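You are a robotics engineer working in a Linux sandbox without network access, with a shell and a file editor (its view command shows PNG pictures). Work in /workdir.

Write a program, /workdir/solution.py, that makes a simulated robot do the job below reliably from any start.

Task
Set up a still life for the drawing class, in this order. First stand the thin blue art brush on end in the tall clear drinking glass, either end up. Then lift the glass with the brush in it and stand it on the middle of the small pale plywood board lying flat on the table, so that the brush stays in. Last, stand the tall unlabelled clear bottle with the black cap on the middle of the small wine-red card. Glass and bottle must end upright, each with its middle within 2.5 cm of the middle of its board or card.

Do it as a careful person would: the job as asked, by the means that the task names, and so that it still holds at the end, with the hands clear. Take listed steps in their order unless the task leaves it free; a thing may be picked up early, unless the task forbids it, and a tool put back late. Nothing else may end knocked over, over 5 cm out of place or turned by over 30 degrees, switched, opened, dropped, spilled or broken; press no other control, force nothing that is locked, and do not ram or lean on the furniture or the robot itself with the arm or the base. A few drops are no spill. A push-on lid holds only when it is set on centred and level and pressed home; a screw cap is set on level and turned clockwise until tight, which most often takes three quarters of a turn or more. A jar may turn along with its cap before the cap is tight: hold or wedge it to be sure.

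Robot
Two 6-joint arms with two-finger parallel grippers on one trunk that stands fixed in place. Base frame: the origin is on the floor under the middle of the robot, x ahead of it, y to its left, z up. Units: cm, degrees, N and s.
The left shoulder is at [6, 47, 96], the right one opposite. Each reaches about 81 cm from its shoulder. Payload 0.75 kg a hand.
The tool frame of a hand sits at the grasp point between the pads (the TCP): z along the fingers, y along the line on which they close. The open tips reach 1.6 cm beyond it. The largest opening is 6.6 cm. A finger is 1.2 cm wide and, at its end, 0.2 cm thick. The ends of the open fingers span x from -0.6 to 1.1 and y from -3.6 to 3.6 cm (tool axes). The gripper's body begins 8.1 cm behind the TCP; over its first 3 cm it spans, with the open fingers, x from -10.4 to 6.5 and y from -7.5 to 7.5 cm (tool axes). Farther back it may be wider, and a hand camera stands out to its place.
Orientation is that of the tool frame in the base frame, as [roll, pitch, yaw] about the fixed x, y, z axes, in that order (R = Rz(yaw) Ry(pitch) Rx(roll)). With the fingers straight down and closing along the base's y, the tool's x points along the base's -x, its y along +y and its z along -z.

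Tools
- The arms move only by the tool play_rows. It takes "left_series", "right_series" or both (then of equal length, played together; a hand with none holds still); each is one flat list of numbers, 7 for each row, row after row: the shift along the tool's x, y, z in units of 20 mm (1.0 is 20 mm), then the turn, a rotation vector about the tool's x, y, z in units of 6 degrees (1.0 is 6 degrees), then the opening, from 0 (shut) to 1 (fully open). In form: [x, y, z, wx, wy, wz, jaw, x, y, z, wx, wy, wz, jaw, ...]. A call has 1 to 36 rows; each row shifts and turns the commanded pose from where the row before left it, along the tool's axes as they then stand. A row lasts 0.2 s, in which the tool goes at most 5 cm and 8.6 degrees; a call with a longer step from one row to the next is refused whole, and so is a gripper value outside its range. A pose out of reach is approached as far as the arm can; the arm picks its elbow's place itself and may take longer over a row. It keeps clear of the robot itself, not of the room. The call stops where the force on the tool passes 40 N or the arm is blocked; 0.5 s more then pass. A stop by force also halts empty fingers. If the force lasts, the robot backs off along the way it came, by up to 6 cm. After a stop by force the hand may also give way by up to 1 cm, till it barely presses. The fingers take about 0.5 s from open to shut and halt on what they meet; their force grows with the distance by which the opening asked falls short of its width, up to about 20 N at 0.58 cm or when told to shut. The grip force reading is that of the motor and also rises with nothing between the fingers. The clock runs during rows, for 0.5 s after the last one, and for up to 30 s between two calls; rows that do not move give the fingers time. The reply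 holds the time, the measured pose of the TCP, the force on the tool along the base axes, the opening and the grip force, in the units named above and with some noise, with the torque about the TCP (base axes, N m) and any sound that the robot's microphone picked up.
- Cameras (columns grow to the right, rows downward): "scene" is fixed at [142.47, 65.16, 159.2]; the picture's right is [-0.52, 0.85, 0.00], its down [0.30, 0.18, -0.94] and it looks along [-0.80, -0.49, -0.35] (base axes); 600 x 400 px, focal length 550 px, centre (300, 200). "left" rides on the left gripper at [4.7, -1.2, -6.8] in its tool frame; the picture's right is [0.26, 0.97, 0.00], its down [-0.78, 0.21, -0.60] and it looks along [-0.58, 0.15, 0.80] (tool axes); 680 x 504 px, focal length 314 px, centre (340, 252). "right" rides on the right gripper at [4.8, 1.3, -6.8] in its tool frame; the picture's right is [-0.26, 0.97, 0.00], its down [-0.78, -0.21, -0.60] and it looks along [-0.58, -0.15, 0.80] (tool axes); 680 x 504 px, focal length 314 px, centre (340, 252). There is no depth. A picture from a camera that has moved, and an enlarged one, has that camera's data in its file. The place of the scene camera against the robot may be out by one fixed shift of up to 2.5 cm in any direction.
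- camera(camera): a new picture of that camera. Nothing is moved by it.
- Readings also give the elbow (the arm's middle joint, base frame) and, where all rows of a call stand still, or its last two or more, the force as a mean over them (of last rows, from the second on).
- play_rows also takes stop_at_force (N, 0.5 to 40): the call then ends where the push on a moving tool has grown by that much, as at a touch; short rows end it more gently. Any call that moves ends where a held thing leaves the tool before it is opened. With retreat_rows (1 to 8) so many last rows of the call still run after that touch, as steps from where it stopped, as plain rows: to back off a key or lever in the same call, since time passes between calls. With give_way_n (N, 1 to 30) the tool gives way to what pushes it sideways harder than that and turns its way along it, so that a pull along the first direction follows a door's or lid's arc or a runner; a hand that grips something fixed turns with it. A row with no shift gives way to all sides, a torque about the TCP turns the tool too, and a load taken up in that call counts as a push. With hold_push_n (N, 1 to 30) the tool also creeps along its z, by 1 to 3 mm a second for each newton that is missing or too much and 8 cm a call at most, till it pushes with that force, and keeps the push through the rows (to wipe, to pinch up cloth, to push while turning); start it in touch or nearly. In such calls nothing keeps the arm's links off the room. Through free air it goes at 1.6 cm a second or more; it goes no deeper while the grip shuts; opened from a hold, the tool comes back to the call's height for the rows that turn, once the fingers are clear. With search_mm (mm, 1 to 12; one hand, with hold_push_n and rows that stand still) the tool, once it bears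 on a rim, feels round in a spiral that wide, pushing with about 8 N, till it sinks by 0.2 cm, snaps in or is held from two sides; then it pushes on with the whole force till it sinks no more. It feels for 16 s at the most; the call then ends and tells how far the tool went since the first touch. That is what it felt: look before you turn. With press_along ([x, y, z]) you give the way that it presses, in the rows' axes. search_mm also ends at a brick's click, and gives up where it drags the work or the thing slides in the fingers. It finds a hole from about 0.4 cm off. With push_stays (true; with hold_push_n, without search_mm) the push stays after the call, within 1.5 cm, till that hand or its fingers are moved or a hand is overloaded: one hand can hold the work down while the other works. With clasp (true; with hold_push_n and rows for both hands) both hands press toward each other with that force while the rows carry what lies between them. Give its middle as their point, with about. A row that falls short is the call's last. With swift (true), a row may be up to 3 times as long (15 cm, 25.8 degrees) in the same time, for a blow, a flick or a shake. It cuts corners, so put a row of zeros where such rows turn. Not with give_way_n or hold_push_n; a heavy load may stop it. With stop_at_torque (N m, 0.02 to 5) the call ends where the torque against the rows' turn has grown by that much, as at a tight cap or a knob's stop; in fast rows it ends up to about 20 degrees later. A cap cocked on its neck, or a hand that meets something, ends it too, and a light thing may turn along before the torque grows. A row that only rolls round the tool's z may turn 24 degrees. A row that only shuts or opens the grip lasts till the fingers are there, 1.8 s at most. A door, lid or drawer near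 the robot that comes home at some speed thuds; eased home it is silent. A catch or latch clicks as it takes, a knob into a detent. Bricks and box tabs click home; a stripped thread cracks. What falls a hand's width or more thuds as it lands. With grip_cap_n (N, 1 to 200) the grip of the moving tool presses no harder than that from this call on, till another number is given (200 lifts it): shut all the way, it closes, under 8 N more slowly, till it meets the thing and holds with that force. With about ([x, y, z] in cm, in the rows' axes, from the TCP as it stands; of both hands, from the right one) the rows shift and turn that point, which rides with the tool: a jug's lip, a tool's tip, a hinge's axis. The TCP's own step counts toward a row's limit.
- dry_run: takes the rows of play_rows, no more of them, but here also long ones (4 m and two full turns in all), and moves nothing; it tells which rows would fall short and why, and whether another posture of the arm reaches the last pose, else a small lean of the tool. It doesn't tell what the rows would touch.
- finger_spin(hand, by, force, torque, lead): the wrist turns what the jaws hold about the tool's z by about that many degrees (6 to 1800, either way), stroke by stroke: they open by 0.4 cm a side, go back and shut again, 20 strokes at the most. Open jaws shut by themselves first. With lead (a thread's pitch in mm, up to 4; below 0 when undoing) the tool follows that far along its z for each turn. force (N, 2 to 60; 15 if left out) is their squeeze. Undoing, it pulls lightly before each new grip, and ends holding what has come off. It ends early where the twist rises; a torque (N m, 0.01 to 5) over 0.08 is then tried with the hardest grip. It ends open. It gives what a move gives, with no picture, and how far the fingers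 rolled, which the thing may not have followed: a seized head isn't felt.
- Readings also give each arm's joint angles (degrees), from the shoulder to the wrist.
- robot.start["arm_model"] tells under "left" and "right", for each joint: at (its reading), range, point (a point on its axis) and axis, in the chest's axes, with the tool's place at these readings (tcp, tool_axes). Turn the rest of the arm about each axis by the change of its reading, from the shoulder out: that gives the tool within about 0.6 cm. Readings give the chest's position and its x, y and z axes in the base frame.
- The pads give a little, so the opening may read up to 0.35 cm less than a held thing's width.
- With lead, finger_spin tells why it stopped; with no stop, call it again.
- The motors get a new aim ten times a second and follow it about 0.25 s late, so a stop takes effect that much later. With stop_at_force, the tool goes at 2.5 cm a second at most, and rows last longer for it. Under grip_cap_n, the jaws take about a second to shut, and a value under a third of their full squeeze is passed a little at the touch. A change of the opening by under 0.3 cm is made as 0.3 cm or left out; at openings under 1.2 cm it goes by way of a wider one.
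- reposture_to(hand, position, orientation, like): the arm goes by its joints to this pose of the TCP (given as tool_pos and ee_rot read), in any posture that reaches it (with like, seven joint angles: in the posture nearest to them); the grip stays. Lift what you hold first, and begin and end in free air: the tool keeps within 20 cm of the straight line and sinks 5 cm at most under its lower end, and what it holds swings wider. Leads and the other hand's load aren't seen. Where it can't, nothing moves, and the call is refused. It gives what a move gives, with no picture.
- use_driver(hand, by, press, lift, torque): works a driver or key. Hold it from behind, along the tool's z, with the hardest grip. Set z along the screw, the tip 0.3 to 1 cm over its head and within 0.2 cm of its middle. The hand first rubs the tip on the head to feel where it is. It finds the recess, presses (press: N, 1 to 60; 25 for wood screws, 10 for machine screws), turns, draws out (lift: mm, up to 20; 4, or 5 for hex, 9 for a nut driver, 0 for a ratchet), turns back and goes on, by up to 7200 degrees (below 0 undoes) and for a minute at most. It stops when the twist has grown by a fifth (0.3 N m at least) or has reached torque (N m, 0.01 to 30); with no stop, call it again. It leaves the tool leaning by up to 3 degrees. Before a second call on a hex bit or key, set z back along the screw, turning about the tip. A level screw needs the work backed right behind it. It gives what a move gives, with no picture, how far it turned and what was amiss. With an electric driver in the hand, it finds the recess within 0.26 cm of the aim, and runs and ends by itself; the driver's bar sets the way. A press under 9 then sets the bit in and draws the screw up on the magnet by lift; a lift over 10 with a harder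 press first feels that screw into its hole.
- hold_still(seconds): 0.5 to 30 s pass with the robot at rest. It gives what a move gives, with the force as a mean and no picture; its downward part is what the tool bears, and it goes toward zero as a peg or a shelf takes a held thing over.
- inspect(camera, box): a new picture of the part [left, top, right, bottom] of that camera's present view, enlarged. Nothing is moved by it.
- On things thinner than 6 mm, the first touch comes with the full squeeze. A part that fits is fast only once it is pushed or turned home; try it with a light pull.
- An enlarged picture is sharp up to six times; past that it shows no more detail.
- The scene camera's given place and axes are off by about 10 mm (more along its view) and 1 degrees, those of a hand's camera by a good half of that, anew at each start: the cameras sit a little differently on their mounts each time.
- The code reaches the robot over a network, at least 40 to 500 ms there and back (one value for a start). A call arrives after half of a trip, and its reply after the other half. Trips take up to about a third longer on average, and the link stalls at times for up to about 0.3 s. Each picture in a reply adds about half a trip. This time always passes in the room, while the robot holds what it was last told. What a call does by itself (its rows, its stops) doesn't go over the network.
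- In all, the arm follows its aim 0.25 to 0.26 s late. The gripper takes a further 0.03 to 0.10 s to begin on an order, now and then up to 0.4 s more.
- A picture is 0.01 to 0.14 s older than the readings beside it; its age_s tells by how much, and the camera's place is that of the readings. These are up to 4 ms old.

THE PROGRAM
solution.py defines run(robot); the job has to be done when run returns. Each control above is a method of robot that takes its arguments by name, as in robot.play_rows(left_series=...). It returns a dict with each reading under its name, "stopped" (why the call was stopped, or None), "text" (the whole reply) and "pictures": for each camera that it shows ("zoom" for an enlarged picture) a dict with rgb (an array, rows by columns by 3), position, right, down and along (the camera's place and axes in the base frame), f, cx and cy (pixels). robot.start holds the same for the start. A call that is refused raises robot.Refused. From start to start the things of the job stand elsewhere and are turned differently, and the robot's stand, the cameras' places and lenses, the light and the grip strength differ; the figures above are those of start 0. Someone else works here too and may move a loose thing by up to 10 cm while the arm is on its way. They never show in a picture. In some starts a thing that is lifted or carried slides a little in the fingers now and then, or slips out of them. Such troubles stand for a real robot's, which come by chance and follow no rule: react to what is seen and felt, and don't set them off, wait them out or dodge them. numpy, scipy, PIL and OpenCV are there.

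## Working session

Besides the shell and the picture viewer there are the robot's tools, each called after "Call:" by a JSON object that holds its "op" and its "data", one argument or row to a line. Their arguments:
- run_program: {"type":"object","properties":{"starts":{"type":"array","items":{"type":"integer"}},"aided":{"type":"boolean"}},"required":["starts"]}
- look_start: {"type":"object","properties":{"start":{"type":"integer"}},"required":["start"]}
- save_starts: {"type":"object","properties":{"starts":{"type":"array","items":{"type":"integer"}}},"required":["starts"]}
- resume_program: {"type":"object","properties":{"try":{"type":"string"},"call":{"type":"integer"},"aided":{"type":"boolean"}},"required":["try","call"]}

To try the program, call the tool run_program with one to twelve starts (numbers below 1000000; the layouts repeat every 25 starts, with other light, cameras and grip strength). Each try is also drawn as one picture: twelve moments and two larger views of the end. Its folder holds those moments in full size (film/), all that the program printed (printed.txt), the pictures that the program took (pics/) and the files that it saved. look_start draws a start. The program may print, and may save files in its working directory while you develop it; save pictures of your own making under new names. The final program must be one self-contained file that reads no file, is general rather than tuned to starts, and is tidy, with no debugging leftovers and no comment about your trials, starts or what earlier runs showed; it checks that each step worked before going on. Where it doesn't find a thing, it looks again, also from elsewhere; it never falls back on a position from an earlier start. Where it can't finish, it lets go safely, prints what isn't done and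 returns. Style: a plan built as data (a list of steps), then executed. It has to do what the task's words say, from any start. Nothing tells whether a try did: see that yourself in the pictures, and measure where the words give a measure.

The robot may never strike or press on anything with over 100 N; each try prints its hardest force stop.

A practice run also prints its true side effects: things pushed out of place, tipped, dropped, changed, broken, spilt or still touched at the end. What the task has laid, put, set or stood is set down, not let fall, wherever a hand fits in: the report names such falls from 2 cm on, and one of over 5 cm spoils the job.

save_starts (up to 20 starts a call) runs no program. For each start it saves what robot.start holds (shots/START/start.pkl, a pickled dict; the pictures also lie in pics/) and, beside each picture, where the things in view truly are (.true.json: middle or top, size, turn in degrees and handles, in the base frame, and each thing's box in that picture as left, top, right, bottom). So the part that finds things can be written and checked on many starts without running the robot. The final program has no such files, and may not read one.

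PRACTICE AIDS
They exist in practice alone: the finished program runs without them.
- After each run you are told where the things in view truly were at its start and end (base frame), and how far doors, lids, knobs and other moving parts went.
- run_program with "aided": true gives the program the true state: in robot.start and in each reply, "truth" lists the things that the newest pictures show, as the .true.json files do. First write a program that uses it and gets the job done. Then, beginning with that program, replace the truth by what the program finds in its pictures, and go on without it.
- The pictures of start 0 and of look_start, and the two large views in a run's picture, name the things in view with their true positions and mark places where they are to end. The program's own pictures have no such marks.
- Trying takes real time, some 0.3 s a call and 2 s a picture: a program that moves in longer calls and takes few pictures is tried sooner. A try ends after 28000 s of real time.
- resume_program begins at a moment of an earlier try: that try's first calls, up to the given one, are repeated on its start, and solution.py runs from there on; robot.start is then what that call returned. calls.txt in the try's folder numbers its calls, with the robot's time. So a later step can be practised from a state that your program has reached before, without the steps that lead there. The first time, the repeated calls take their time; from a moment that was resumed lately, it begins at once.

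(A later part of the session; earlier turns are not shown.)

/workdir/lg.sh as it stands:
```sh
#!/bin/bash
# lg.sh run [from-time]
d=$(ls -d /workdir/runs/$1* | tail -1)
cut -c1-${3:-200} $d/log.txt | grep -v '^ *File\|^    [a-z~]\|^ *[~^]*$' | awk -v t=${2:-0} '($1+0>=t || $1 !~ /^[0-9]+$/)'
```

Call:
{"op": "run_program", "data": {
  "starts": [14,15,16,17,18,19,20,21],
  "aided": true
}}

```text
start 14: the program ran to its end; ended at 371 s after 172 calls; force stops 0; side effects: none; picture: runs/019_start14/film.png
truly, at the start (base frame, cm): art brush middle [62.1, -34.4, 90.5], turned 21.0 degrees; tall glass middle [60.3, -24.4, 97.5], turned 91.0 degrees; rough plywood blank middle [51.8, -10.1, 90.9], turned 89.0 degrees; drawing ink bottle middle [71.5, 16.1, 101.4], turned 60.0 degrees; book cover board middle [53.6, 21.3, 90.1], turned -41.0 degrees
truly, at the end (base frame, cm): art brush middle [54.2, -11.7, 104.2], turned 132.0 degrees; tall glass middle [52.6, -10.8, 99.3], turned 103.0 degrees; rough plywood blank middle [51.8, -10.1, 90.9], turned 89.0 degrees; drawing ink bottle middle [53.9, 21.7, 101.7], turned 64.0 degrees; book cover board middle [53.6, 21.3, 90.1], turned -41.0 degrees; lid middle [53.9, 21.7, 112.6], turned 64.0 degrees
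truly, parts that move: lino brayer roller turns from 0 (shut) to 360 (open) degrees: -4 at the start, -4 to -4 on the way, -4 at the end; soap spray bottle trigger turns from 0 (shut) to 20 (open) degrees: -0 at the start, -0 to -0 on the way, -0 at the end; wide brayer roller turns from 0 (shut) to 360 (open) degrees: -1.5 at the start, -1.5 to -1.5 on the way, -1.5 at the end
Trouble: the fingers missed the brush.
Done.
OFF glass 1.1 bottle 0.5

start 15: the program ran to its end; ended at 287 s after 130 calls; force stops 0; side effects: none; picture: runs/019_start15/film.png
truly, at the start (base frame, cm): art brush middle [56.9, -21.4, 90.5], turned 59.0 degrees; tall glass middle [55.6, -5.3, 97.5], turned -77.0 degrees; rough plywood blank middle [59.0, 8.8, 90.9], turned -96.0 degrees; drawing ink bottle middle [69.5, 37.2, 101.4], turned -51.0 degrees; book cover board middle [50.8, 27.4, 90.1], turned 163.0 degrees; lid middle [69.5, 37.2, 112.3], turned -51.0 degrees
truly, at the end (base frame, cm): art brush middle [57.7, 7.1, 104.3], turned 50.0 degrees; tall glass middle [58.7, 9.0, 99.3], turned -68.0 degrees; rough plywood blank middle [59.0, 8.8, 90.9], turned -96.0 degrees; drawing ink bottle middle [51.0, 27.7, 101.7], turned -60.0 degrees; book cover board middle [50.8, 27.4, 90.1], turned 163.0 degrees; lid middle [51.0, 27.7, 112.6], turned -60.0 degrees
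truly, parts that move: lino brayer roller turns from 0 (shut) to 360 (open) degrees: -4 at the start, -4 to -4 on the way, -4 at the end; wide brayer roller turns from 0 (shut) to 360 (open) degrees: -1.5 at the start, -1.5 to -1.5 on the way, -1.5 at the end; soap spray bottle trigger turns from 0 (shut) to 20 (open) degrees: -0 at the start, -0 to -0 on the way, -0 at the end
Done.
OFF glass 0.4 bottle 0.4

start 16: the program ran to its end; ended at 367 s after 158 calls; force stops 0; side effects: none; picture: runs/019_start16/film.png
truly, at the start (base frame, cm): art brush middle [56.6, -42.1, 90.5], turned 97.0 degrees; tall glass middle [46.3, -26.8, 97.5], turned -129.0 degrees; rough plywood blank middle [54.6, -6.0, 90.9], turned -114.0 degrees; drawing ink bottle middle [51.5, 24.4, 101.4], turned 140.0 degrees; book cover board middle [47.0, 10.7, 90.1], turned -90.0 degrees; lid middle [51.5, 24.4, 112.3], turned 140.0 degrees
truly, at the end (base frame, cm): art brush middle [53.8, -6.1, 103.8], turned 121.0 degrees; tall glass middle [54.4, -7.2, 99.3], turned -88.0 degrees; rough plywood blank middle [54.6, -6.0, 90.9], turned -114.0 degrees; drawing ink bottle middle [47.6, 10.7, 101.7], turned 132.0 degrees; book cover board middle [47.0, 10.7, 90.1], turned -90.0 degrees; lid middle [47.6, 10.7, 112.6], turned 132.0 degrees
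truly, parts that move: lino brayer roller turns from 0 (shut) to 360 (open) degrees: -4 at the start, -4 to -4 on the way, -4 at the end; wide brayer roller turns from 0 (shut) to 360 (open) degrees: -1.5 at the start, -1.5 to -1.5 on the way, -1.5 at the end
Done.
OFF glass 1.2 bottle 0.6

start 17: the program ran to its end; ended at 303 s after 137 calls; force stops 0; side effects: none; picture: runs/019_start17/film.png
truly, at the start (base frame, cm): art brush middle [55.9, -23.1, 90.5], turned -82.0 degrees; tall glass middle [43.3, -22.7, 97.5], turned 109.0 degrees; rough plywood blank middle [54.9, 6.1, 90.9], turned 22.0 degrees; drawing ink bottle middle [61.2, 27.7, 101.4], turned 159.0 degrees; book cover board middle [45.7, 28.2, 90.1], turned -105.0 degrees; lid middle [61.2, 27.7, 112.3], turned 159.0 degrees
truly, at the end (base frame, cm): art brush middle [54.7, 8.1, 103.9], turned 85.0 degrees; tall glass middle [54.6, 6.9, 99.3], turned 102.0 degrees; rough plywood blank middle [54.9, 6.1, 90.9], turned 22.0 degrees; drawing ink bottle middle [46.1, 28.2, 101.7], turned 153.0 degrees; book cover board middle [45.7, 28.2, 90.1], turned -105.0 degrees; lid middle [46.1, 28.2, 112.6], turned 153.0 degrees
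truly, parts that move: lino brayer roller turns from 0 (shut) to 360 (open) degrees: -4 at the start, -4 to -4 on the way, -4 at the end; wide brayer roller turns from 0 (shut) to 360 (open) degrees: -1.5 at the start, -1.5 to -1.5 on the way, -1.5 at the end; soap spray bottle trigger turns from 0 (shut) to 20 (open) degrees: -0 at the start, -0 to -0 on the way, -0 at the end
Done.
OFF glass 0.9 bottle 0.4

start 18: the program ran to its end; ended at 322 s after 140 calls; force stops 0; side effects: none; picture: runs/019_start18/film.png
truly, at the start (base frame, cm): art brush middle [59.8, -13.9, 90.5], turned -83.0 degrees; tall glass middle [50.7, -12.7, 97.5], turned 30.0 degrees; rough plywood blank middle [57.2, 6.1, 90.9], turned -2.0 degrees; drawing ink bottle middle [58.1, 41.7, 101.4], turned -13.0 degrees; book cover board middle [45.9, 35.4, 90.1], turned 144.0 degrees; lid middle [58.1, 41.7, 112.3], turned -13.0 degrees
truly, at the end (base frame, cm): art brush middle [58.4, 7.6, 104.2], turned 59.0 degrees; tall glass middle [57.5, 6.1, 99.3], turned 31.0 degrees; rough plywood blank middle [57.2, 6.1, 90.9], turned -2.0 degrees; drawing ink bottle middle [45.7, 34.9, 101.7], turned -16.0 degrees; book cover board middle [45.9, 35.4, 90.1], turned 144.0 degrees; lid middle [45.7, 34.9, 112.6], turned -16.0 degrees
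truly, parts that move: lino brayer roller turns from 0 (shut) to 360 (open) degrees: -4 at the start, -4 to -4 on the way, -4 at the end; wide brayer roller turns from 0 (shut) to 360 (open) degrees: -1.5 at the start, -1.5 to -1.5 on the way, -1.5 at the end
Done.
OFF glass 0.3 bottle 0.5

start 19: the program ran to its end; ended at 322 s after 142 calls; force stops 0; side effects: none; picture: runs/019_start19/film.png
truly, at the start (base frame, cm): art brush middle [63.6, -42.3, 90.5], turned 132.0 degrees; tall glass middle [44.5, -35.4, 97.5], turned -164.0 degrees; rough plywood blank middle [55.9, -10.3, 90.9], turned -173.0 degrees; drawing ink bottle middle [49.9, 18.5, 101.4], turned 167.0 degrees; book cover board middle [45.3, 5.5, 90.1], turned -172.0 degrees; lid middle [49.9, 18.5, 112.3], turned 167.0 degrees
truly, at the end (base frame, cm): art brush middle [57.2, -10.0, 103.8], turned 59.0 degrees; tall glass middle [56.4, -11.0, 99.3], turned -150.0 degrees; rough plywood blank middle [55.9, -10.3, 90.9], turned -173.0 degrees; drawing ink bottle middle [45.4, 4.9, 101.7], turned 158.0 degrees; book cover board middle [45.3, 5.5, 90.1], turned -172.0 degrees
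truly, parts that move: lino brayer roller turns from 0 (shut) to 360 (open) degrees: -4 at the start, -4 to -4 on the way, -4 at the end; wide brayer roller turns from 0 (shut) to 360 (open) degrees: -1.5 at the start, -1.5 to -1.5 on the way, -1.5 at the end
Done.
OFF glass 0.9 bottle 0.6

start 20: the program ran to its end; ended at 286 s after 143 calls; force stops 0; side effects: none; picture: runs/019_start20/film.png
truly, at the start (base frame, cm): art brush middle [61.5, -28.9, 90.5], turned -129.0 degrees; tall glass middle [44.7, -23.2, 97.5], turned 146.0 degrees; rough plywood blank middle [56.0, -6.4, 90.9], turned 9.0 degrees; drawing ink bottle middle [62.0, 11.6, 101.4], turned -122.0 degrees; book cover board middle [45.9, 12.1, 90.1], turned 28.0 degrees
truly, at the end (base frame, cm): art brush middle [57.0, -5.0, 104.3], turned 65.0 degrees; tall glass middle [56.4, -6.7, 99.3], turned 145.0 degrees; rough plywood blank middle [56.0, -6.4, 90.9], turned 9.0 degrees; drawing ink bottle middle [46.2, 11.2, 101.7], turned -122.0 degrees; book cover board middle [45.9, 12.1, 90.1], turned 28.0 degrees; lid middle [46.2, 11.2, 112.6], turned -122.0 degrees
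truly, parts that move: lino brayer roller turns from 0 (shut) to 360 (open) degrees: -4 at the start, -4 to -4 on the way, -4 at the end; wide brayer roller turns from 0 (shut) to 360 (open) degrees: -1.5 at the start, -1.5 to -1.5 on the way, -1.5 at the end; soap spray bottle trigger turns from 0 (shut) to 20 (open) degrees: -0 at the start, -0 to -0 on the way, -0 at the end
Done.
OFF glass 0.5 bottle 0.9

start 21: the program ran to its end; ended at 441 s after 197 calls; force stops 0; side effects: none; picture: runs/019_start21/film.png
truly, at the start (base frame, cm): art brush middle [63.4, -38.2, 90.5], turned 174.0 degrees; tall glass middle [49.2, -25.1, 97.5], turned 142.0 degrees; rough plywood blank middle [47.6, -7.8, 90.9], turned -60.0 degrees; drawing ink bottle middle [56.7, 19.4, 101.4], turned -67.0 degrees; book cover board middle [47.0, 8.4, 90.1], turned -90.0 degrees; lid middle [56.7, 19.4, 112.3], turned -67.0 degrees
truly, at the end (base frame, cm): art brush middle [49.0, -5.7, 103.8], turned 45.0 degrees; tall glass middle [48.0, -6.4, 99.3], turned 148.0 degrees; rough plywood blank middle [47.6, -7.8, 90.9], turned -60.0 degrees; drawing ink bottle middle [47.4, 8.3, 101.7], turned -77.0 degrees; book cover board middle [47.0, 8.4, 90.1], turned -90.0 degrees; lid middle [47.4, 8.3, 112.6], turned -77.0 degrees
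truly, parts that move: lino brayer roller turns from 0 (shut) to 360 (open) degrees: -4 at the start, -4 to -4 on the way, -4 at the end; wide brayer roller turns from 0 (shut) to 360 (open) degrees: -1.5 at the start, -1.5 to -1.5 on the way, -1.5 at the end
Trouble: can't see the glass over the board.
Done.
OFF glass 1.5 bottle 0.4
```

```bash
cd /workdir && ls && wc -l src/*.py && ./lg.sh 019_start14 0 170 | grep -v "touch\| [rl] to" | head -80
```

```text
__pycache__
base.py
build.sh
calib.pkl
calib1.py
calib2.py
collect.py
data.py
dev.py
devwrap.py
e1.py
e2.py
e3.py
ed.py
fing.py
fing2.py
kin.py
lg.sh
mont.py
p1.py
p2.py
p3.py
p4.py
pics
q1.py
q2.py
q3.py
q4.py
runs
shots
show1.py
show2.py
showlog.py
solution.py
src
src_v1
start0
summ.py
sv.py
t1.py
t2.py
t3.py
t4.py
v
vs.py
z.py
   89 src/1_head.py
  395 src/2_see.py
  206 src/3_arm.py
  195 src/4_cell.py
  215 src/5_brush.py
  233 src/6_stand.py
   65 src/7_plan.py
 1398 total
    0 DO stand the brush in the glass
    6   v0 board wide 0.87 [ 54.81 -10.01  93.33] lean [-0.8 -1.2] place [ 54.2 -10.8  92.3]  true [ 51.8 -10.1  90.9]
    6   v0 card wide 0.91 [58.02 22.64 89.35] lean [-0.7  0.6] place [57.5 23.1 90. ]  true [53.6 21.3 90.1]
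    6   v0 glass wide 0.69 [ 61.45 -26.62 105.91] lean [-0.7 -0.9] place [ 61.1 -27.  105.3]  true [ 60.3 -24.4  97.5]
    6   v0 bottle wide 0.18 [ 71.3  -45.31 111.8 ] lean [ 0.7 -0. ] place [ 71.5 -45.3 112.1] NO true [ 71.5  16.1 101.4]
    6   v0 brush wide 0.93 [ 60.52 -36.81  90.57] lean [-0.1 -0.1] place [ 60.4 -36.9  90.5]  true [ 62.1 -34.4  90.5]
   20   v1 bottle wide 0.58 [ 72.06  16.86 110.2 ] lean [ 2.7 -0.2] place [ 73.1  16.8 111.3]  true [ 71.5  16.1 101.4]
   26   v2 board near 0.97 [ 53.14 -10.68  92.49] lean [-0.6 -1. ] place [ 52.9 -11.1  92.2]  true [ 51.8 -10.1  90.9]
   29   v3 card near 0.99 [53.27 21.33 88.55] lean [ 1.8 -2.2] place [54.1 20.3 89.3]  true [53.6 21.3 90.1]
   32   v4 glass near 0.82 [ 60.77 -26.4  106.66] lean [-0.8 -2.4] place [ 60.6 -27.1 105.9]  true [ 60.3 -24.4  97.5]
   35   v5 bottle near 0.69 [ 71.6   16.09 111.32] lean [1.7 0.4] place [ 72.   16.2 111.4]  true [ 71.5  16.1 101.4]
   38   v6 brush near 1.00 [ 60.12 -37.18  91.41] lean [-1.3 -0.8] place [ 59.6 -37.5  91. ]  true [ 62.1 -34.4  90.5]
   44 brush grip right BrushGrip(end=1, length=20.0, tilt=5, roll=0)
   51   v7 brush near 0.88 [ 63.69 -33.58  89.68] lean [1.2 0.5] place [ 64.1 -33.4  90.1]  true [ 62.1 -34.4  90.5]
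   51 brush grip right BrushGrip(end=1, length=20.0, tilt=15, roll=24)
   54   v8 brush near 0.83 [ 62.46 -34.7   90.46] lean [0. 0.] place [ 62.5 -34.7  90.5]  true [ 62.1 -34.4  90.5]
   57   v9 settle brush 0.84 [ 62.55 -34.73  90.54] yaw 19.6 lean [-0.1 -0. ] true [ 62.1 -34.4  90.5]
   59 right jaw 2.6 -> 2.61 [ 56.42 -39.41  95.88] brush[ 62.1 -34.4  90.5]
   60   v10 settle brush 0.84 [ 62.62 -34.73  90.62] yaw 19.3 lean [-0.2 -0.1] true [ 62.1 -34.4  90.5]
   67 right jaw 1.5 -> 1.47 [ 57.31 -37.56  92.3 ] brush[ 62.1 -34.4  90.5]
   69 right jaw 0 -> 0.0 [ 57.26 -37.39  92.28] brush[ 62.  -34.1  90.5]
   69 TROUBLE the fingers missed the brush
   71 right jaw 2.6 -> 2.52 [ 57.05 -36.74  92.49] brush[ 61.4 -32.5  90.4]
   80 right jaw 6.6 -> 6.6 [ 55.82 -41.29 113.43] brush[ 61.4 -32.5  90.4]
   80 CHECK stand the brush in the glass
   80   -> False
   80 DO stand the brush in the glass
   80 brush grip right BrushGrip(end=1, length=20.0, tilt=15, roll=8)
   82   v11 brush near 0.81 [ 59.8  -33.32  90.51] lean [-0.1 -0.1] place [ 59.8 -33.3  90.5]  true [ 61.4 -32.5  90.4]
   85   v12 settle brush 0.84 [ 59.25 -33.66  90.81] yaw 23.3 lean [-0.4 -0.1] true [ 61.4 -32.5  90.4]
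   87 right jaw 2.6 -> 2.61 [ 53.44 -36.9   96.91] brush[ 61.4 -32.5  90.4]
   89   v13 settle brush 0.71 [ 59.06 -33.82  90.74] yaw 23.1 lean [-0.3 -0.1] true [ 61.4 -32.5  90.4]
   97 right jaw 1.5 -> 1.5 [ 53.76 -36.45  92.23] brush[ 61.4 -32.5  90.4]
   99 right jaw 0 -> 0.3 [ 53.77 -36.42  92.14] brush[ 61.5 -32.6  90.4]
  119   v14 glass near 0.81 [ 59.29 -24.24 105.82] lean [0.9 1.3] place [ 59.7 -23.7 105.5]  true [ 60.3 -24.4  97.5]
  134   v15 glass near 0.62 [ 58.54 -26.01 106.34] lean [-0.5  1.7] place [ 58.4 -25.5 105.6]  true [ 60.3 -24.4  97.5]
  134   v[15, 14] brush 0.84 ends [[63.6, -26.2, 127.9], [60.1, -31.2, 106.3]] true [ 61.6 -26.2 117.2]
  141   v16 glass near 0.76 [ 59.12 -25.28 105.97] lean [0.8 1.3] place [ 59.4 -24.7 105.7]  true [ 60.3 -24.4  97.5]
  156   v17 glass near 0.70 [ 59.06 -23.48 104.36] lean [ 2.3 -0.9] place [ 60.  -23.8 105. ]  true [ 60.3 -24.4  97.5]
  156   v[17, 16] brush 0.80 ends [[63.0, -25.4, 129.7], [60.8, -27.2, 107.4]] true [ 61.6 -23.5 118.9]
  164 right jaw 2.6 -> 2.61 [ 60.13 -25.72 113.7 ] brush[ 61.8 -25.4 102.4] glass[ 60.3 -24.4  97.5]
  169 right jaw 6.6 -> 6.6 [ 54.16 -31.4  117.75] brush[ 61.8 -25.4 102.4] glass[ 60.3 -24.4  97.5]
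  169 CHECK stand the brush in the glass
  170   v18 glass near 0.71 [ 60.85 -26.74 106.75] lean [-0.7 -1.8] place [ 60.6 -27.3 106. ]  true [ 60.3 -24.4  97.5]
  177   v19 glass near 0.76 [ 60.41 -23.27 106.33] lean [-2.1 -2.9] place [ 59.8 -24.2 105.6]  true [ 60.3 -24.4  97.5]
  177   v[19, 18] brush 0.92 ends [[63.5, -30.1, 113.2], [60.8, -26.1, 91.2]] true [ 61.8 -25.4 102.4]
  177   -> True
  177 DO stand the glass on the board
  184 move glass right -8 2
  192   v20 glass near 0.67 [ 58.42 -23.26 104.25] lean [ 1.8 -2.1] place [ 58.8 -23.7 104.7]  true [ 60.3 -24.4  97.5]
  195   v21 glass near 0.75 [ 58.8  -23.63 103.96] lean [ 2.1 -2.6] place [ 59.1 -23.9 104.5]  true [ 60.3 -24.4  97.5]
  198   v22 glass near 0.78 [ 59.08 -24.   103.94] lean [ 3.1 -2.5] place [ 59.3 -24.2 104.5]  true [ 60.3 -24.4  97.5]
  200   v23 glass near 0.77 [ 59.02 -24.13 103.95] lean [ 3.2 -2.7] place [ 59.2 -24.3 104.5]  true [ 60.3 -24.4  97.5]
  204 right jaw 0 -> 6.21 [ 58.5  -24.22 100.87] brush[ 61.9 -25.5 102.4] glass[ 60.4 -24.4  97.5]
  204   v24 glass near 0.74 [ 59.2  -24.4  104.14] lean [ 3.4 -3. ] place [ 59.3 -24.5 104.4]  true [ 60.4 -24.4  97.5]
  210   v25 glass near 0.72 [ 59.2  -24.43 107.78] lean [ 2.6 -3.2] place [ 59.3 -24.6 108. ]  true [ 60.4 -24.6 100.9]
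  215   v26 glass near 0.70 [ 53.4  -11.19 108.19] lean [ 2.7 -3.3] place [ 53.5 -11.3 108.4]  true [ 54.6 -11.3 101.3]
  221   v27 board near 0.81 [50.85 -9.78 90.73] lean [ 0.6 -1.7] place [ 51.2 -10.7  91.4]  true [ 51.8 -10.1  90.9]
  221   v27 glass near 0.61 [ 56.2  -12.03 108.65] lean [ 1.2 -0.8] place [ 56.5 -12.2 109. ]  true [ 54.6 -11.3 101.3]
  224   v28 glass near 0.73 [ 50.47 -10.69 106.92] lean [ 4.  -2.5] place [ 50.6 -10.8 107.2]  true [ 51.6 -10.9 100. ]
  227   v29 glass near 0.72 [ 50.34 -10.39 107.76] lean [ 3.9 -1.4] place [ 50.5 -10.5 108.1]  true [ 51.5 -10.8 100.8]
  227   v30 board near 0.90 [50.84 -9.79 90.66] lean [ 0.9 -2.2] place [ 51.4 -11.   91.5]  true [ 51.8 -10.1  90.9]
  227   v30 glass near 0.57 [ 53.15 -10.94 108.51] lean [2.3 0.9] place [ 53.7 -10.7 108.1]  true [ 51.5 -10.8 100.8]
  230   v31 glass near 0.70 [ 51.07 -10.88 108.41] lean [ 2.6 -3.4] place [ 51.2 -11.  108.6]  true [ 52.3 -11.  101.5]
  232   v32 glass near 0.74 [ 51.12 -10.98 107.93] lean [ 2.6 -3.3] place [ 51.2 -11.1 108.1]  true [ 52.4 -11.1 101.1]
  242 right jaw 6.6 -> 6.6 [ 50.63 -10.79 102.88] brush[ 54.2 -11.7 104.2] glass[ 52.6 -10.8  99.3]
  247 CHECK stand the brush in the glass
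  249   v33 glass near 0.70 [ 49.79  -9.67 105.86] lean [ 2.4 -0.8] place [ 50.4  -9.9 106.7]  true [ 52.6 -10.8  99.3]
  256   v34 glass near 0.68 [ 53.23 -10.79 109.02] lean [-1.8 -2. ] place [ 52.8 -11.2 107.9]  true [ 52.6 -10.8  99.3]
  256   v[34, 33] brush 0.70 ends [[54.5, -13.6, 114.9], [51.1, -9.7, 93.0]] true [ 54.2 -11.7 104.2]
  256   -> True
  256 CHECK stand the glass on the board
  259   v35 board near 0.84 [53.13 -8.42 93.6 ] lean [-0.7 -2.5] place [52.8 -9.7 92.5]  true [ 51.8 -10.1  90.9]
  259   v35 glass near 0.74 [ 53.08 -12.52 107.14] lean [-1.1  0.3] place [ 52.8 -12.5 107.1]  true [ 52.6 -10.8  99.3]
  259   -> True
  259 DO stand the bottle on the card
  264 move bottle left -4 -1
  276   v36 bottle near 0.67 [ 71.04  14.4  112.82] lean [-1.5  1.4] place [ 70.8  14.7 112.2]  true [ 71.5  16.1 101.4]
  279   v37 bottle near 0.66 [ 70.68  14.52 112.74] lean [-1.4  1.4] place [ 70.5  14.7 112.3]  true [ 71.5  16.1 101.4]
  282   v38 bottle near 0.73 [ 70.7   14.68 112.64] lean [-1.4  1.6] place [ 70.6  14.8 112.3]  true [ 71.5  16.1 101.4]
```

```bash
cd /workdir && ./lg.sh 019_start21 0 170 | grep -v "touch\| [rl] to" | head -80
```

```text
    0 DO stand the brush in the glass
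    6   v0 board wide 0.60 [48.89 -3.51 93.95] lean [-0.9 -2. ] place [48.3 -4.9 92.1] NO true [47.6 -7.8 90.9]
    6   v0 card wide 0.86 [48.84 13.32 93.3 ] lean [-0.2 -2. ] place [48.7 11.9 90.9]  true [47.   8.4 90.1]
    6   v0 glass wide 0.71 [ 49.81 -25.9  106.24] lean [-0.4 -1.2] place [ 49.6 -26.4 105.6]  true [ 49.2 -25.1  97.5]
    6   v0 bottle wide 0.21 [ 40.35 -47.11 112.47] lean [8.5 1.2] place [ 43.2 -46.7 112. ] NO true [ 56.7  19.4 101.4]
    6   v0 brush wide 0.80 [ 67.15 -38.82  90.5 ] lean [-0.2  0. ] place [ 67.  -38.8  90.5]  true [ 63.4 -38.2  90.5]
   20   v1 board wide 0.65 [ 50.02 -53.61  91.9 ] lean [0.3 0. ] place [ 50.2 -53.6  91.8] NO true [47.6 -7.8 90.9]
   20   v1 bottle wide 0.54 [ 57.53  23.66 109.84] lean [ 1.5 -1.5] place [ 58.1  23.1 110.8]  true [ 56.7  19.4 101.4]
   26   v2 board wide 0.86 [46.82 -5.9  93.69] lean [ 0.6 -2.2] place [47.2 -7.4 92.9]  true [47.6 -7.8 90.9]
   33   v3 board near 0.93 [46.7  -7.31 90.96] lean [ 2.2 -2.3] place [47.5 -8.2 91.6]  true [47.6 -7.8 90.9]
   37   v4 card near 0.95 [46.21 10.39 85.48] lean [-0.3 -7.6] place [46.1  6.5 88.4]  true [47.   8.4 90.1]
   40   v5 glass near 0.75 [ 47.58 -24.57 104.98] lean [ 0.5 -3.9] place [ 47.7 -25.6 105.2]  true [ 49.2 -25.1  97.5]
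   43   v6 bottle near 0.78 [ 55.98  20.35 108.86] lean [-1.  -6.1] place [ 55.7  18.5 110.7]  true [ 56.7  19.4 101.4]
   46   v7 brush near 0.74 [ 66.68 -37.67  89.62] lean [ 1.4 -0.3] place [ 67.3 -37.8  90.1]  true [ 63.4 -38.2  90.5]
   53 brush grip right BrushGrip(end=1, length=16.6, tilt=15, roll=0)
   55   v8 brush near 0.81 [ 66.66 -37.99  89.87] lean [ 0.9 -0.2] place [ 67.  -38.   90.1]  true [ 63.4 -38.2  90.5]
   55 brush grip right BrushGrip(end=-1, length=16.0, tilt=5, roll=0)
   57   v9 brush near 0.85 [ 66.64 -38.06  90.44] lean [ 0. -0.] place [ 66.6 -38.1  90.4]  true [ 63.4 -38.2  90.5]
   60   v10 settle brush 0.93 [ 66.71 -38.56  89.95] yaw 171.5 lean [0.7 0.1] true [ 63.4 -38.2  90.5]
   62 right jaw 2.6 -> 2.6 [ 58.83 -36.99  96.73] brush[ 63.4 -38.2  90.5]
   64   v11 settle brush 0.89 [ 66.82 -38.92  90.01] yaw 171.1 lean [0.6 0.3] true [ 63.4 -38.2  90.5]
   72 right jaw 1.5 -> 1.48 [ 59.39 -37.56  91.72] brush[ 63.4 -38.2  90.5]
   73 right jaw 0 -> 0.72 [ 59.42 -37.43  91.68] brush[ 63.5 -37.8  90.5]
   93   v12 glass near 0.65 [ 50.37 -22.43 103.85] lean [-3.  -2.2] place [ 49.1 -23.4 104.7]  true [ 49.2 -25.1  97.5]
  108   v13 glass near 0.60 [ 48.66 -27.63 107.55] lean [-4.   0.1] place [ 47.1 -27.6 105.9]  true [ 49.2 -25.1  97.5]
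  108   v[13, 12] brush 0.51 ends [[46.6, -25.6, 105.7], [46.3, -23.5, 128.1]] true [ 48.2 -23.3 118.4]
  116 right jaw 2.6 -> 2.6 [ 50.24 -25.26 109.77] brush[ 49.9 -23.6 102.4] glass[ 49.2 -25.1  97.5]
  121 right jaw 6.6 -> 6.6 [ 45.97 -32.04 113.72] brush[ 49.9 -23.6 102.4] glass[ 49.2 -25.1  97.5]
  121 CHECK stand the brush in the glass
  123   v14 glass near 0.67 [ 49.82 -25.99 107.18] lean [-0.6 -3.2] place [ 49.6 -26.9 106. ]  true [ 49.2 -25.1  97.5]
  130   v15 glass near 0.39 [ 47.26 -25.37 105.37] lean [ 0.5 -3.1] place [ 47.3 -25.9 105.2] NO true [ 49.2 -25.1  97.5]
  130   v15 glass wide 0.21 [ 78.75  19.05 106.82] lean [-0.9 -0.7] place [ 78.6  18.9 105.2] NO true [ 49.2 -25.1  97.5]
  139   v16 glass near 0.73 [ 50.73 -27.21 107.17] lean [ 0.4 -2.7] place [ 50.8 -27.6 105.9]  true [ 49.2 -25.1  97.5]
  139   v[16, 14] brush 0.96 ends [[47.3, -25.9, 91.1], [49.8, -22.0, 113.1]] true [ 49.9 -23.6 102.4]
  139   -> True
  139 DO stand the glass on the board
  149 move glass right -1 8
  161   v17 glass near 0.68 [ 47.96 -26.16 103.37] lean [ 3.1 -2.3] place [ 48.6 -26.7 104.5]  true [ 49.2 -25.1  97.5]
  165   v18 glass near 0.74 [ 48.59 -26.66 103.75] lean [ 2.7 -3.6] place [ 48.9 -27.1 104.3]  true [ 49.2 -25.1  97.5]
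  167   v19 glass near 0.75 [ 48.84 -26.86 104.03] lean [ 2.7 -4. ] place [ 49.  -27.2 104.4]  true [ 49.2 -25.1  97.5]
  172 right jaw 0 -> 6.2 [ 48.46 -26.78 100.77] brush[ 51.  -25.1 102.4] glass[ 49.3 -25.2  97.5]
  172   v20 glass near 0.79 [ 49.11 -27.1  104.27] lean [ 2.9 -4.5] place [ 49.2 -27.3 104.5]  true [ 49.3 -25.2  97.5]
  177   v21 glass near 0.75 [ 49.19 -27.23 107.73] lean [ 3.3 -4.9] place [ 49.3 -27.4 108. ]  true [ 49.3 -25.5 101.1]
  179   v22 glass near 0.74 [ 48.86 -24.78 107.86] lean [ 3.5 -4.9] place [ 49.  -25.  108.1]  true [ 49.  -23.1 101.2]
  184   v23 glass near 0.75 [ 48.2   -8.3  107.64] lean [ 3.9 -4. ] place [ 48.4  -8.5 107.9]  true [ 48.   -6.8 101. ]
  190   v24 board near 0.44 [46.63 -2.77 92.5 ] lean [-0.   0.9] place [46.6 -2.2 92.1] NO true [47.6 -7.8 90.9]
  190   v24 board wide 0.65 [ 47.27 -60.35  94.  ] lean [-0.3  1.5] place [ 47.1 -59.4  91.9] NO true [47.6 -7.8 90.9]
  198   v25 board near 0.80 [49.1  -8.96 93.63] lean [-3.5 -0.6] place [47.9 -9.2 92.3]  true [47.6 -7.8 90.9]
  198   v25 glass near 0.30 [ 49.81  -9.67 108.04] lean [-1.8 -2.6] place [ 49.7  -9.9 108.4] NO true [ 48.   -6.8 101. ]
  206   v26 board near 0.44 [46.84 -2.61 92.44] lean [-0.2  0.8] place [46.7 -2.1 92.1] NO true [47.6 -7.8 90.9]
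  206   v26 board wide 0.47 [46.94 -2.57 92.71] lean [-0.3  1.2] place [46.7 -1.8 92.2] NO true [47.6 -7.8 90.9]
  220   v27 board near 0.52 [52.78 -7.83 90.36] lean [1.9 0.4] place [54.2 -7.5 91.3] NO true [47.6 -7.8 90.9]
  220   v27 board wide 0.52 [52.71 -7.83 90.46] lean [1.8 0.3] place [54.  -7.6 91.3] NO true [47.6 -7.8 90.9]
  228   v28 board near 0.79 [48.93 -7.33 92.33] lean [-2.6 -1.8] place [48.  -8.  92.2]  true [47.6 -7.8 90.9]
  228   v28 glass near 0.33 [ 48.97  -9.51 108.06] lean [-0.8 -1.4] place [ 48.9  -9.6 108.4] NO true [ 48.   -6.8 101. ]
  228 TROUBLE can't see the glass over the board
  231 right jaw 0 -> 6.2 [ 47.48  -8.11 104.23] brush[ 49.7  -6.4 105.9] glass[ 48.   -6.8 101. ]
  241 right jaw 6.6 -> 6.6 [ 47.48  -7.91 102.42] brush[ 49.1  -5.7 103.8] glass[48.  -6.4 99.3]
  261 CHECK stand the brush in the glass
  262   v29 glass near 0.76 [ 46.73  -6.66 105.39] lean [ 3.7 -2.2] place [ 48.   -7.4 106.5]  true [48.  -6.4 99.3]
  269   v30 glass near 0.75 [ 48.09  -6.46 108.83] lean [ 1.3 -2.8] place [ 48.4  -7.1 107.7]  true [48.  -6.4 99.3]
  269   v[30, 29] brush 0.78 ends [[46.2, -9.9, 93.0], [51.9, -4.9, 114.2]] true [ 49.   -5.7 103.8]
  269   -> True
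  269 CHECK stand the glass on the board
  272   v31 board near 0.78 [47.43 -6.08 93.14] lean [ 1.  -2.2] place [47.9 -7.2 92.3]  true [47.6 -7.8 90.9]
  272   v31 glass near 0.78 [ 47.85  -7.67 107.22] lean [ 0.8 -0.9] place [ 48.   -7.9 106.9]  true [48.  -6.4 99.3]
  272   -> True
  272 DO stand the bottle on the card
  277 move bottle left -65 -73
  284   v32 bottle near 0.76 [ 54.99  19.05 108.25] lean [ 0.1 -5.7] place [ 55.   17.6 110.2]  true [ 56.7  19.4 101.4]
  287   v33 bottle near 0.69 [ 54.66  17.41 108.72] lean [-0.9 -6.6] place [ 54.5  16.6 110.3]  true [ 56.7  19.4 101.4]
  290   v34 bottle near 0.69 [ 54.46  16.94 109.63] lean [-1.8 -6.6] place [ 54.3  16.5 110.6]  true [ 56.7  19.4 101.4]
  295 left jaw 0 -> 2.96 [ 54.22  17.4  107.72] bottle[ 56.6  19.3 101.4]
  295   v35 bottle near 0.50 [ 54.32  16.55 110.1 ] lean [-2.4 -7.3] place [ 54.2  16.2 110.8]  true [ 56.6  19.3 101.4]
  299   v36 bottle near 0.49 [ 54.37  16.48 112.03] lean [-2. -7.] place [ 54.3  16.2 112.7]  true [ 56.4  19.1 103.3]
  303   v37 bottle near 0.49 [ 46.16   5.79 112.54] lean [-4.3 -7. ] place [ 46.    5.5 113.3]  true [ 48.8   8.  103.7]
  313   v38 card near 0.69 [45.19  8.92 88.74] lean [1.5 1.4] place [46.1  9.8 89.7]  true [47.   8.4 90.1]
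  313   v38 bottle near 0.46 [ 48.65   4.52 114.32] lean [ 1.7 -3.9] place [ 49.    3.7 114.1]  true [ 48.8   8.  103.7]
  315   v39 bottle near 0.47 [ 44.37   6.47 111.97] lean [-3.8 -7.4] place [ 44.2   6.1 112.8]  true [ 46.9   8.7 103.1]
  315   v40 card near 0.78 [45.24  9.01 88.45] lean [2.5 0.9] place [46.8  9.6 89.6]  true [47.   8.4 90.1]
```

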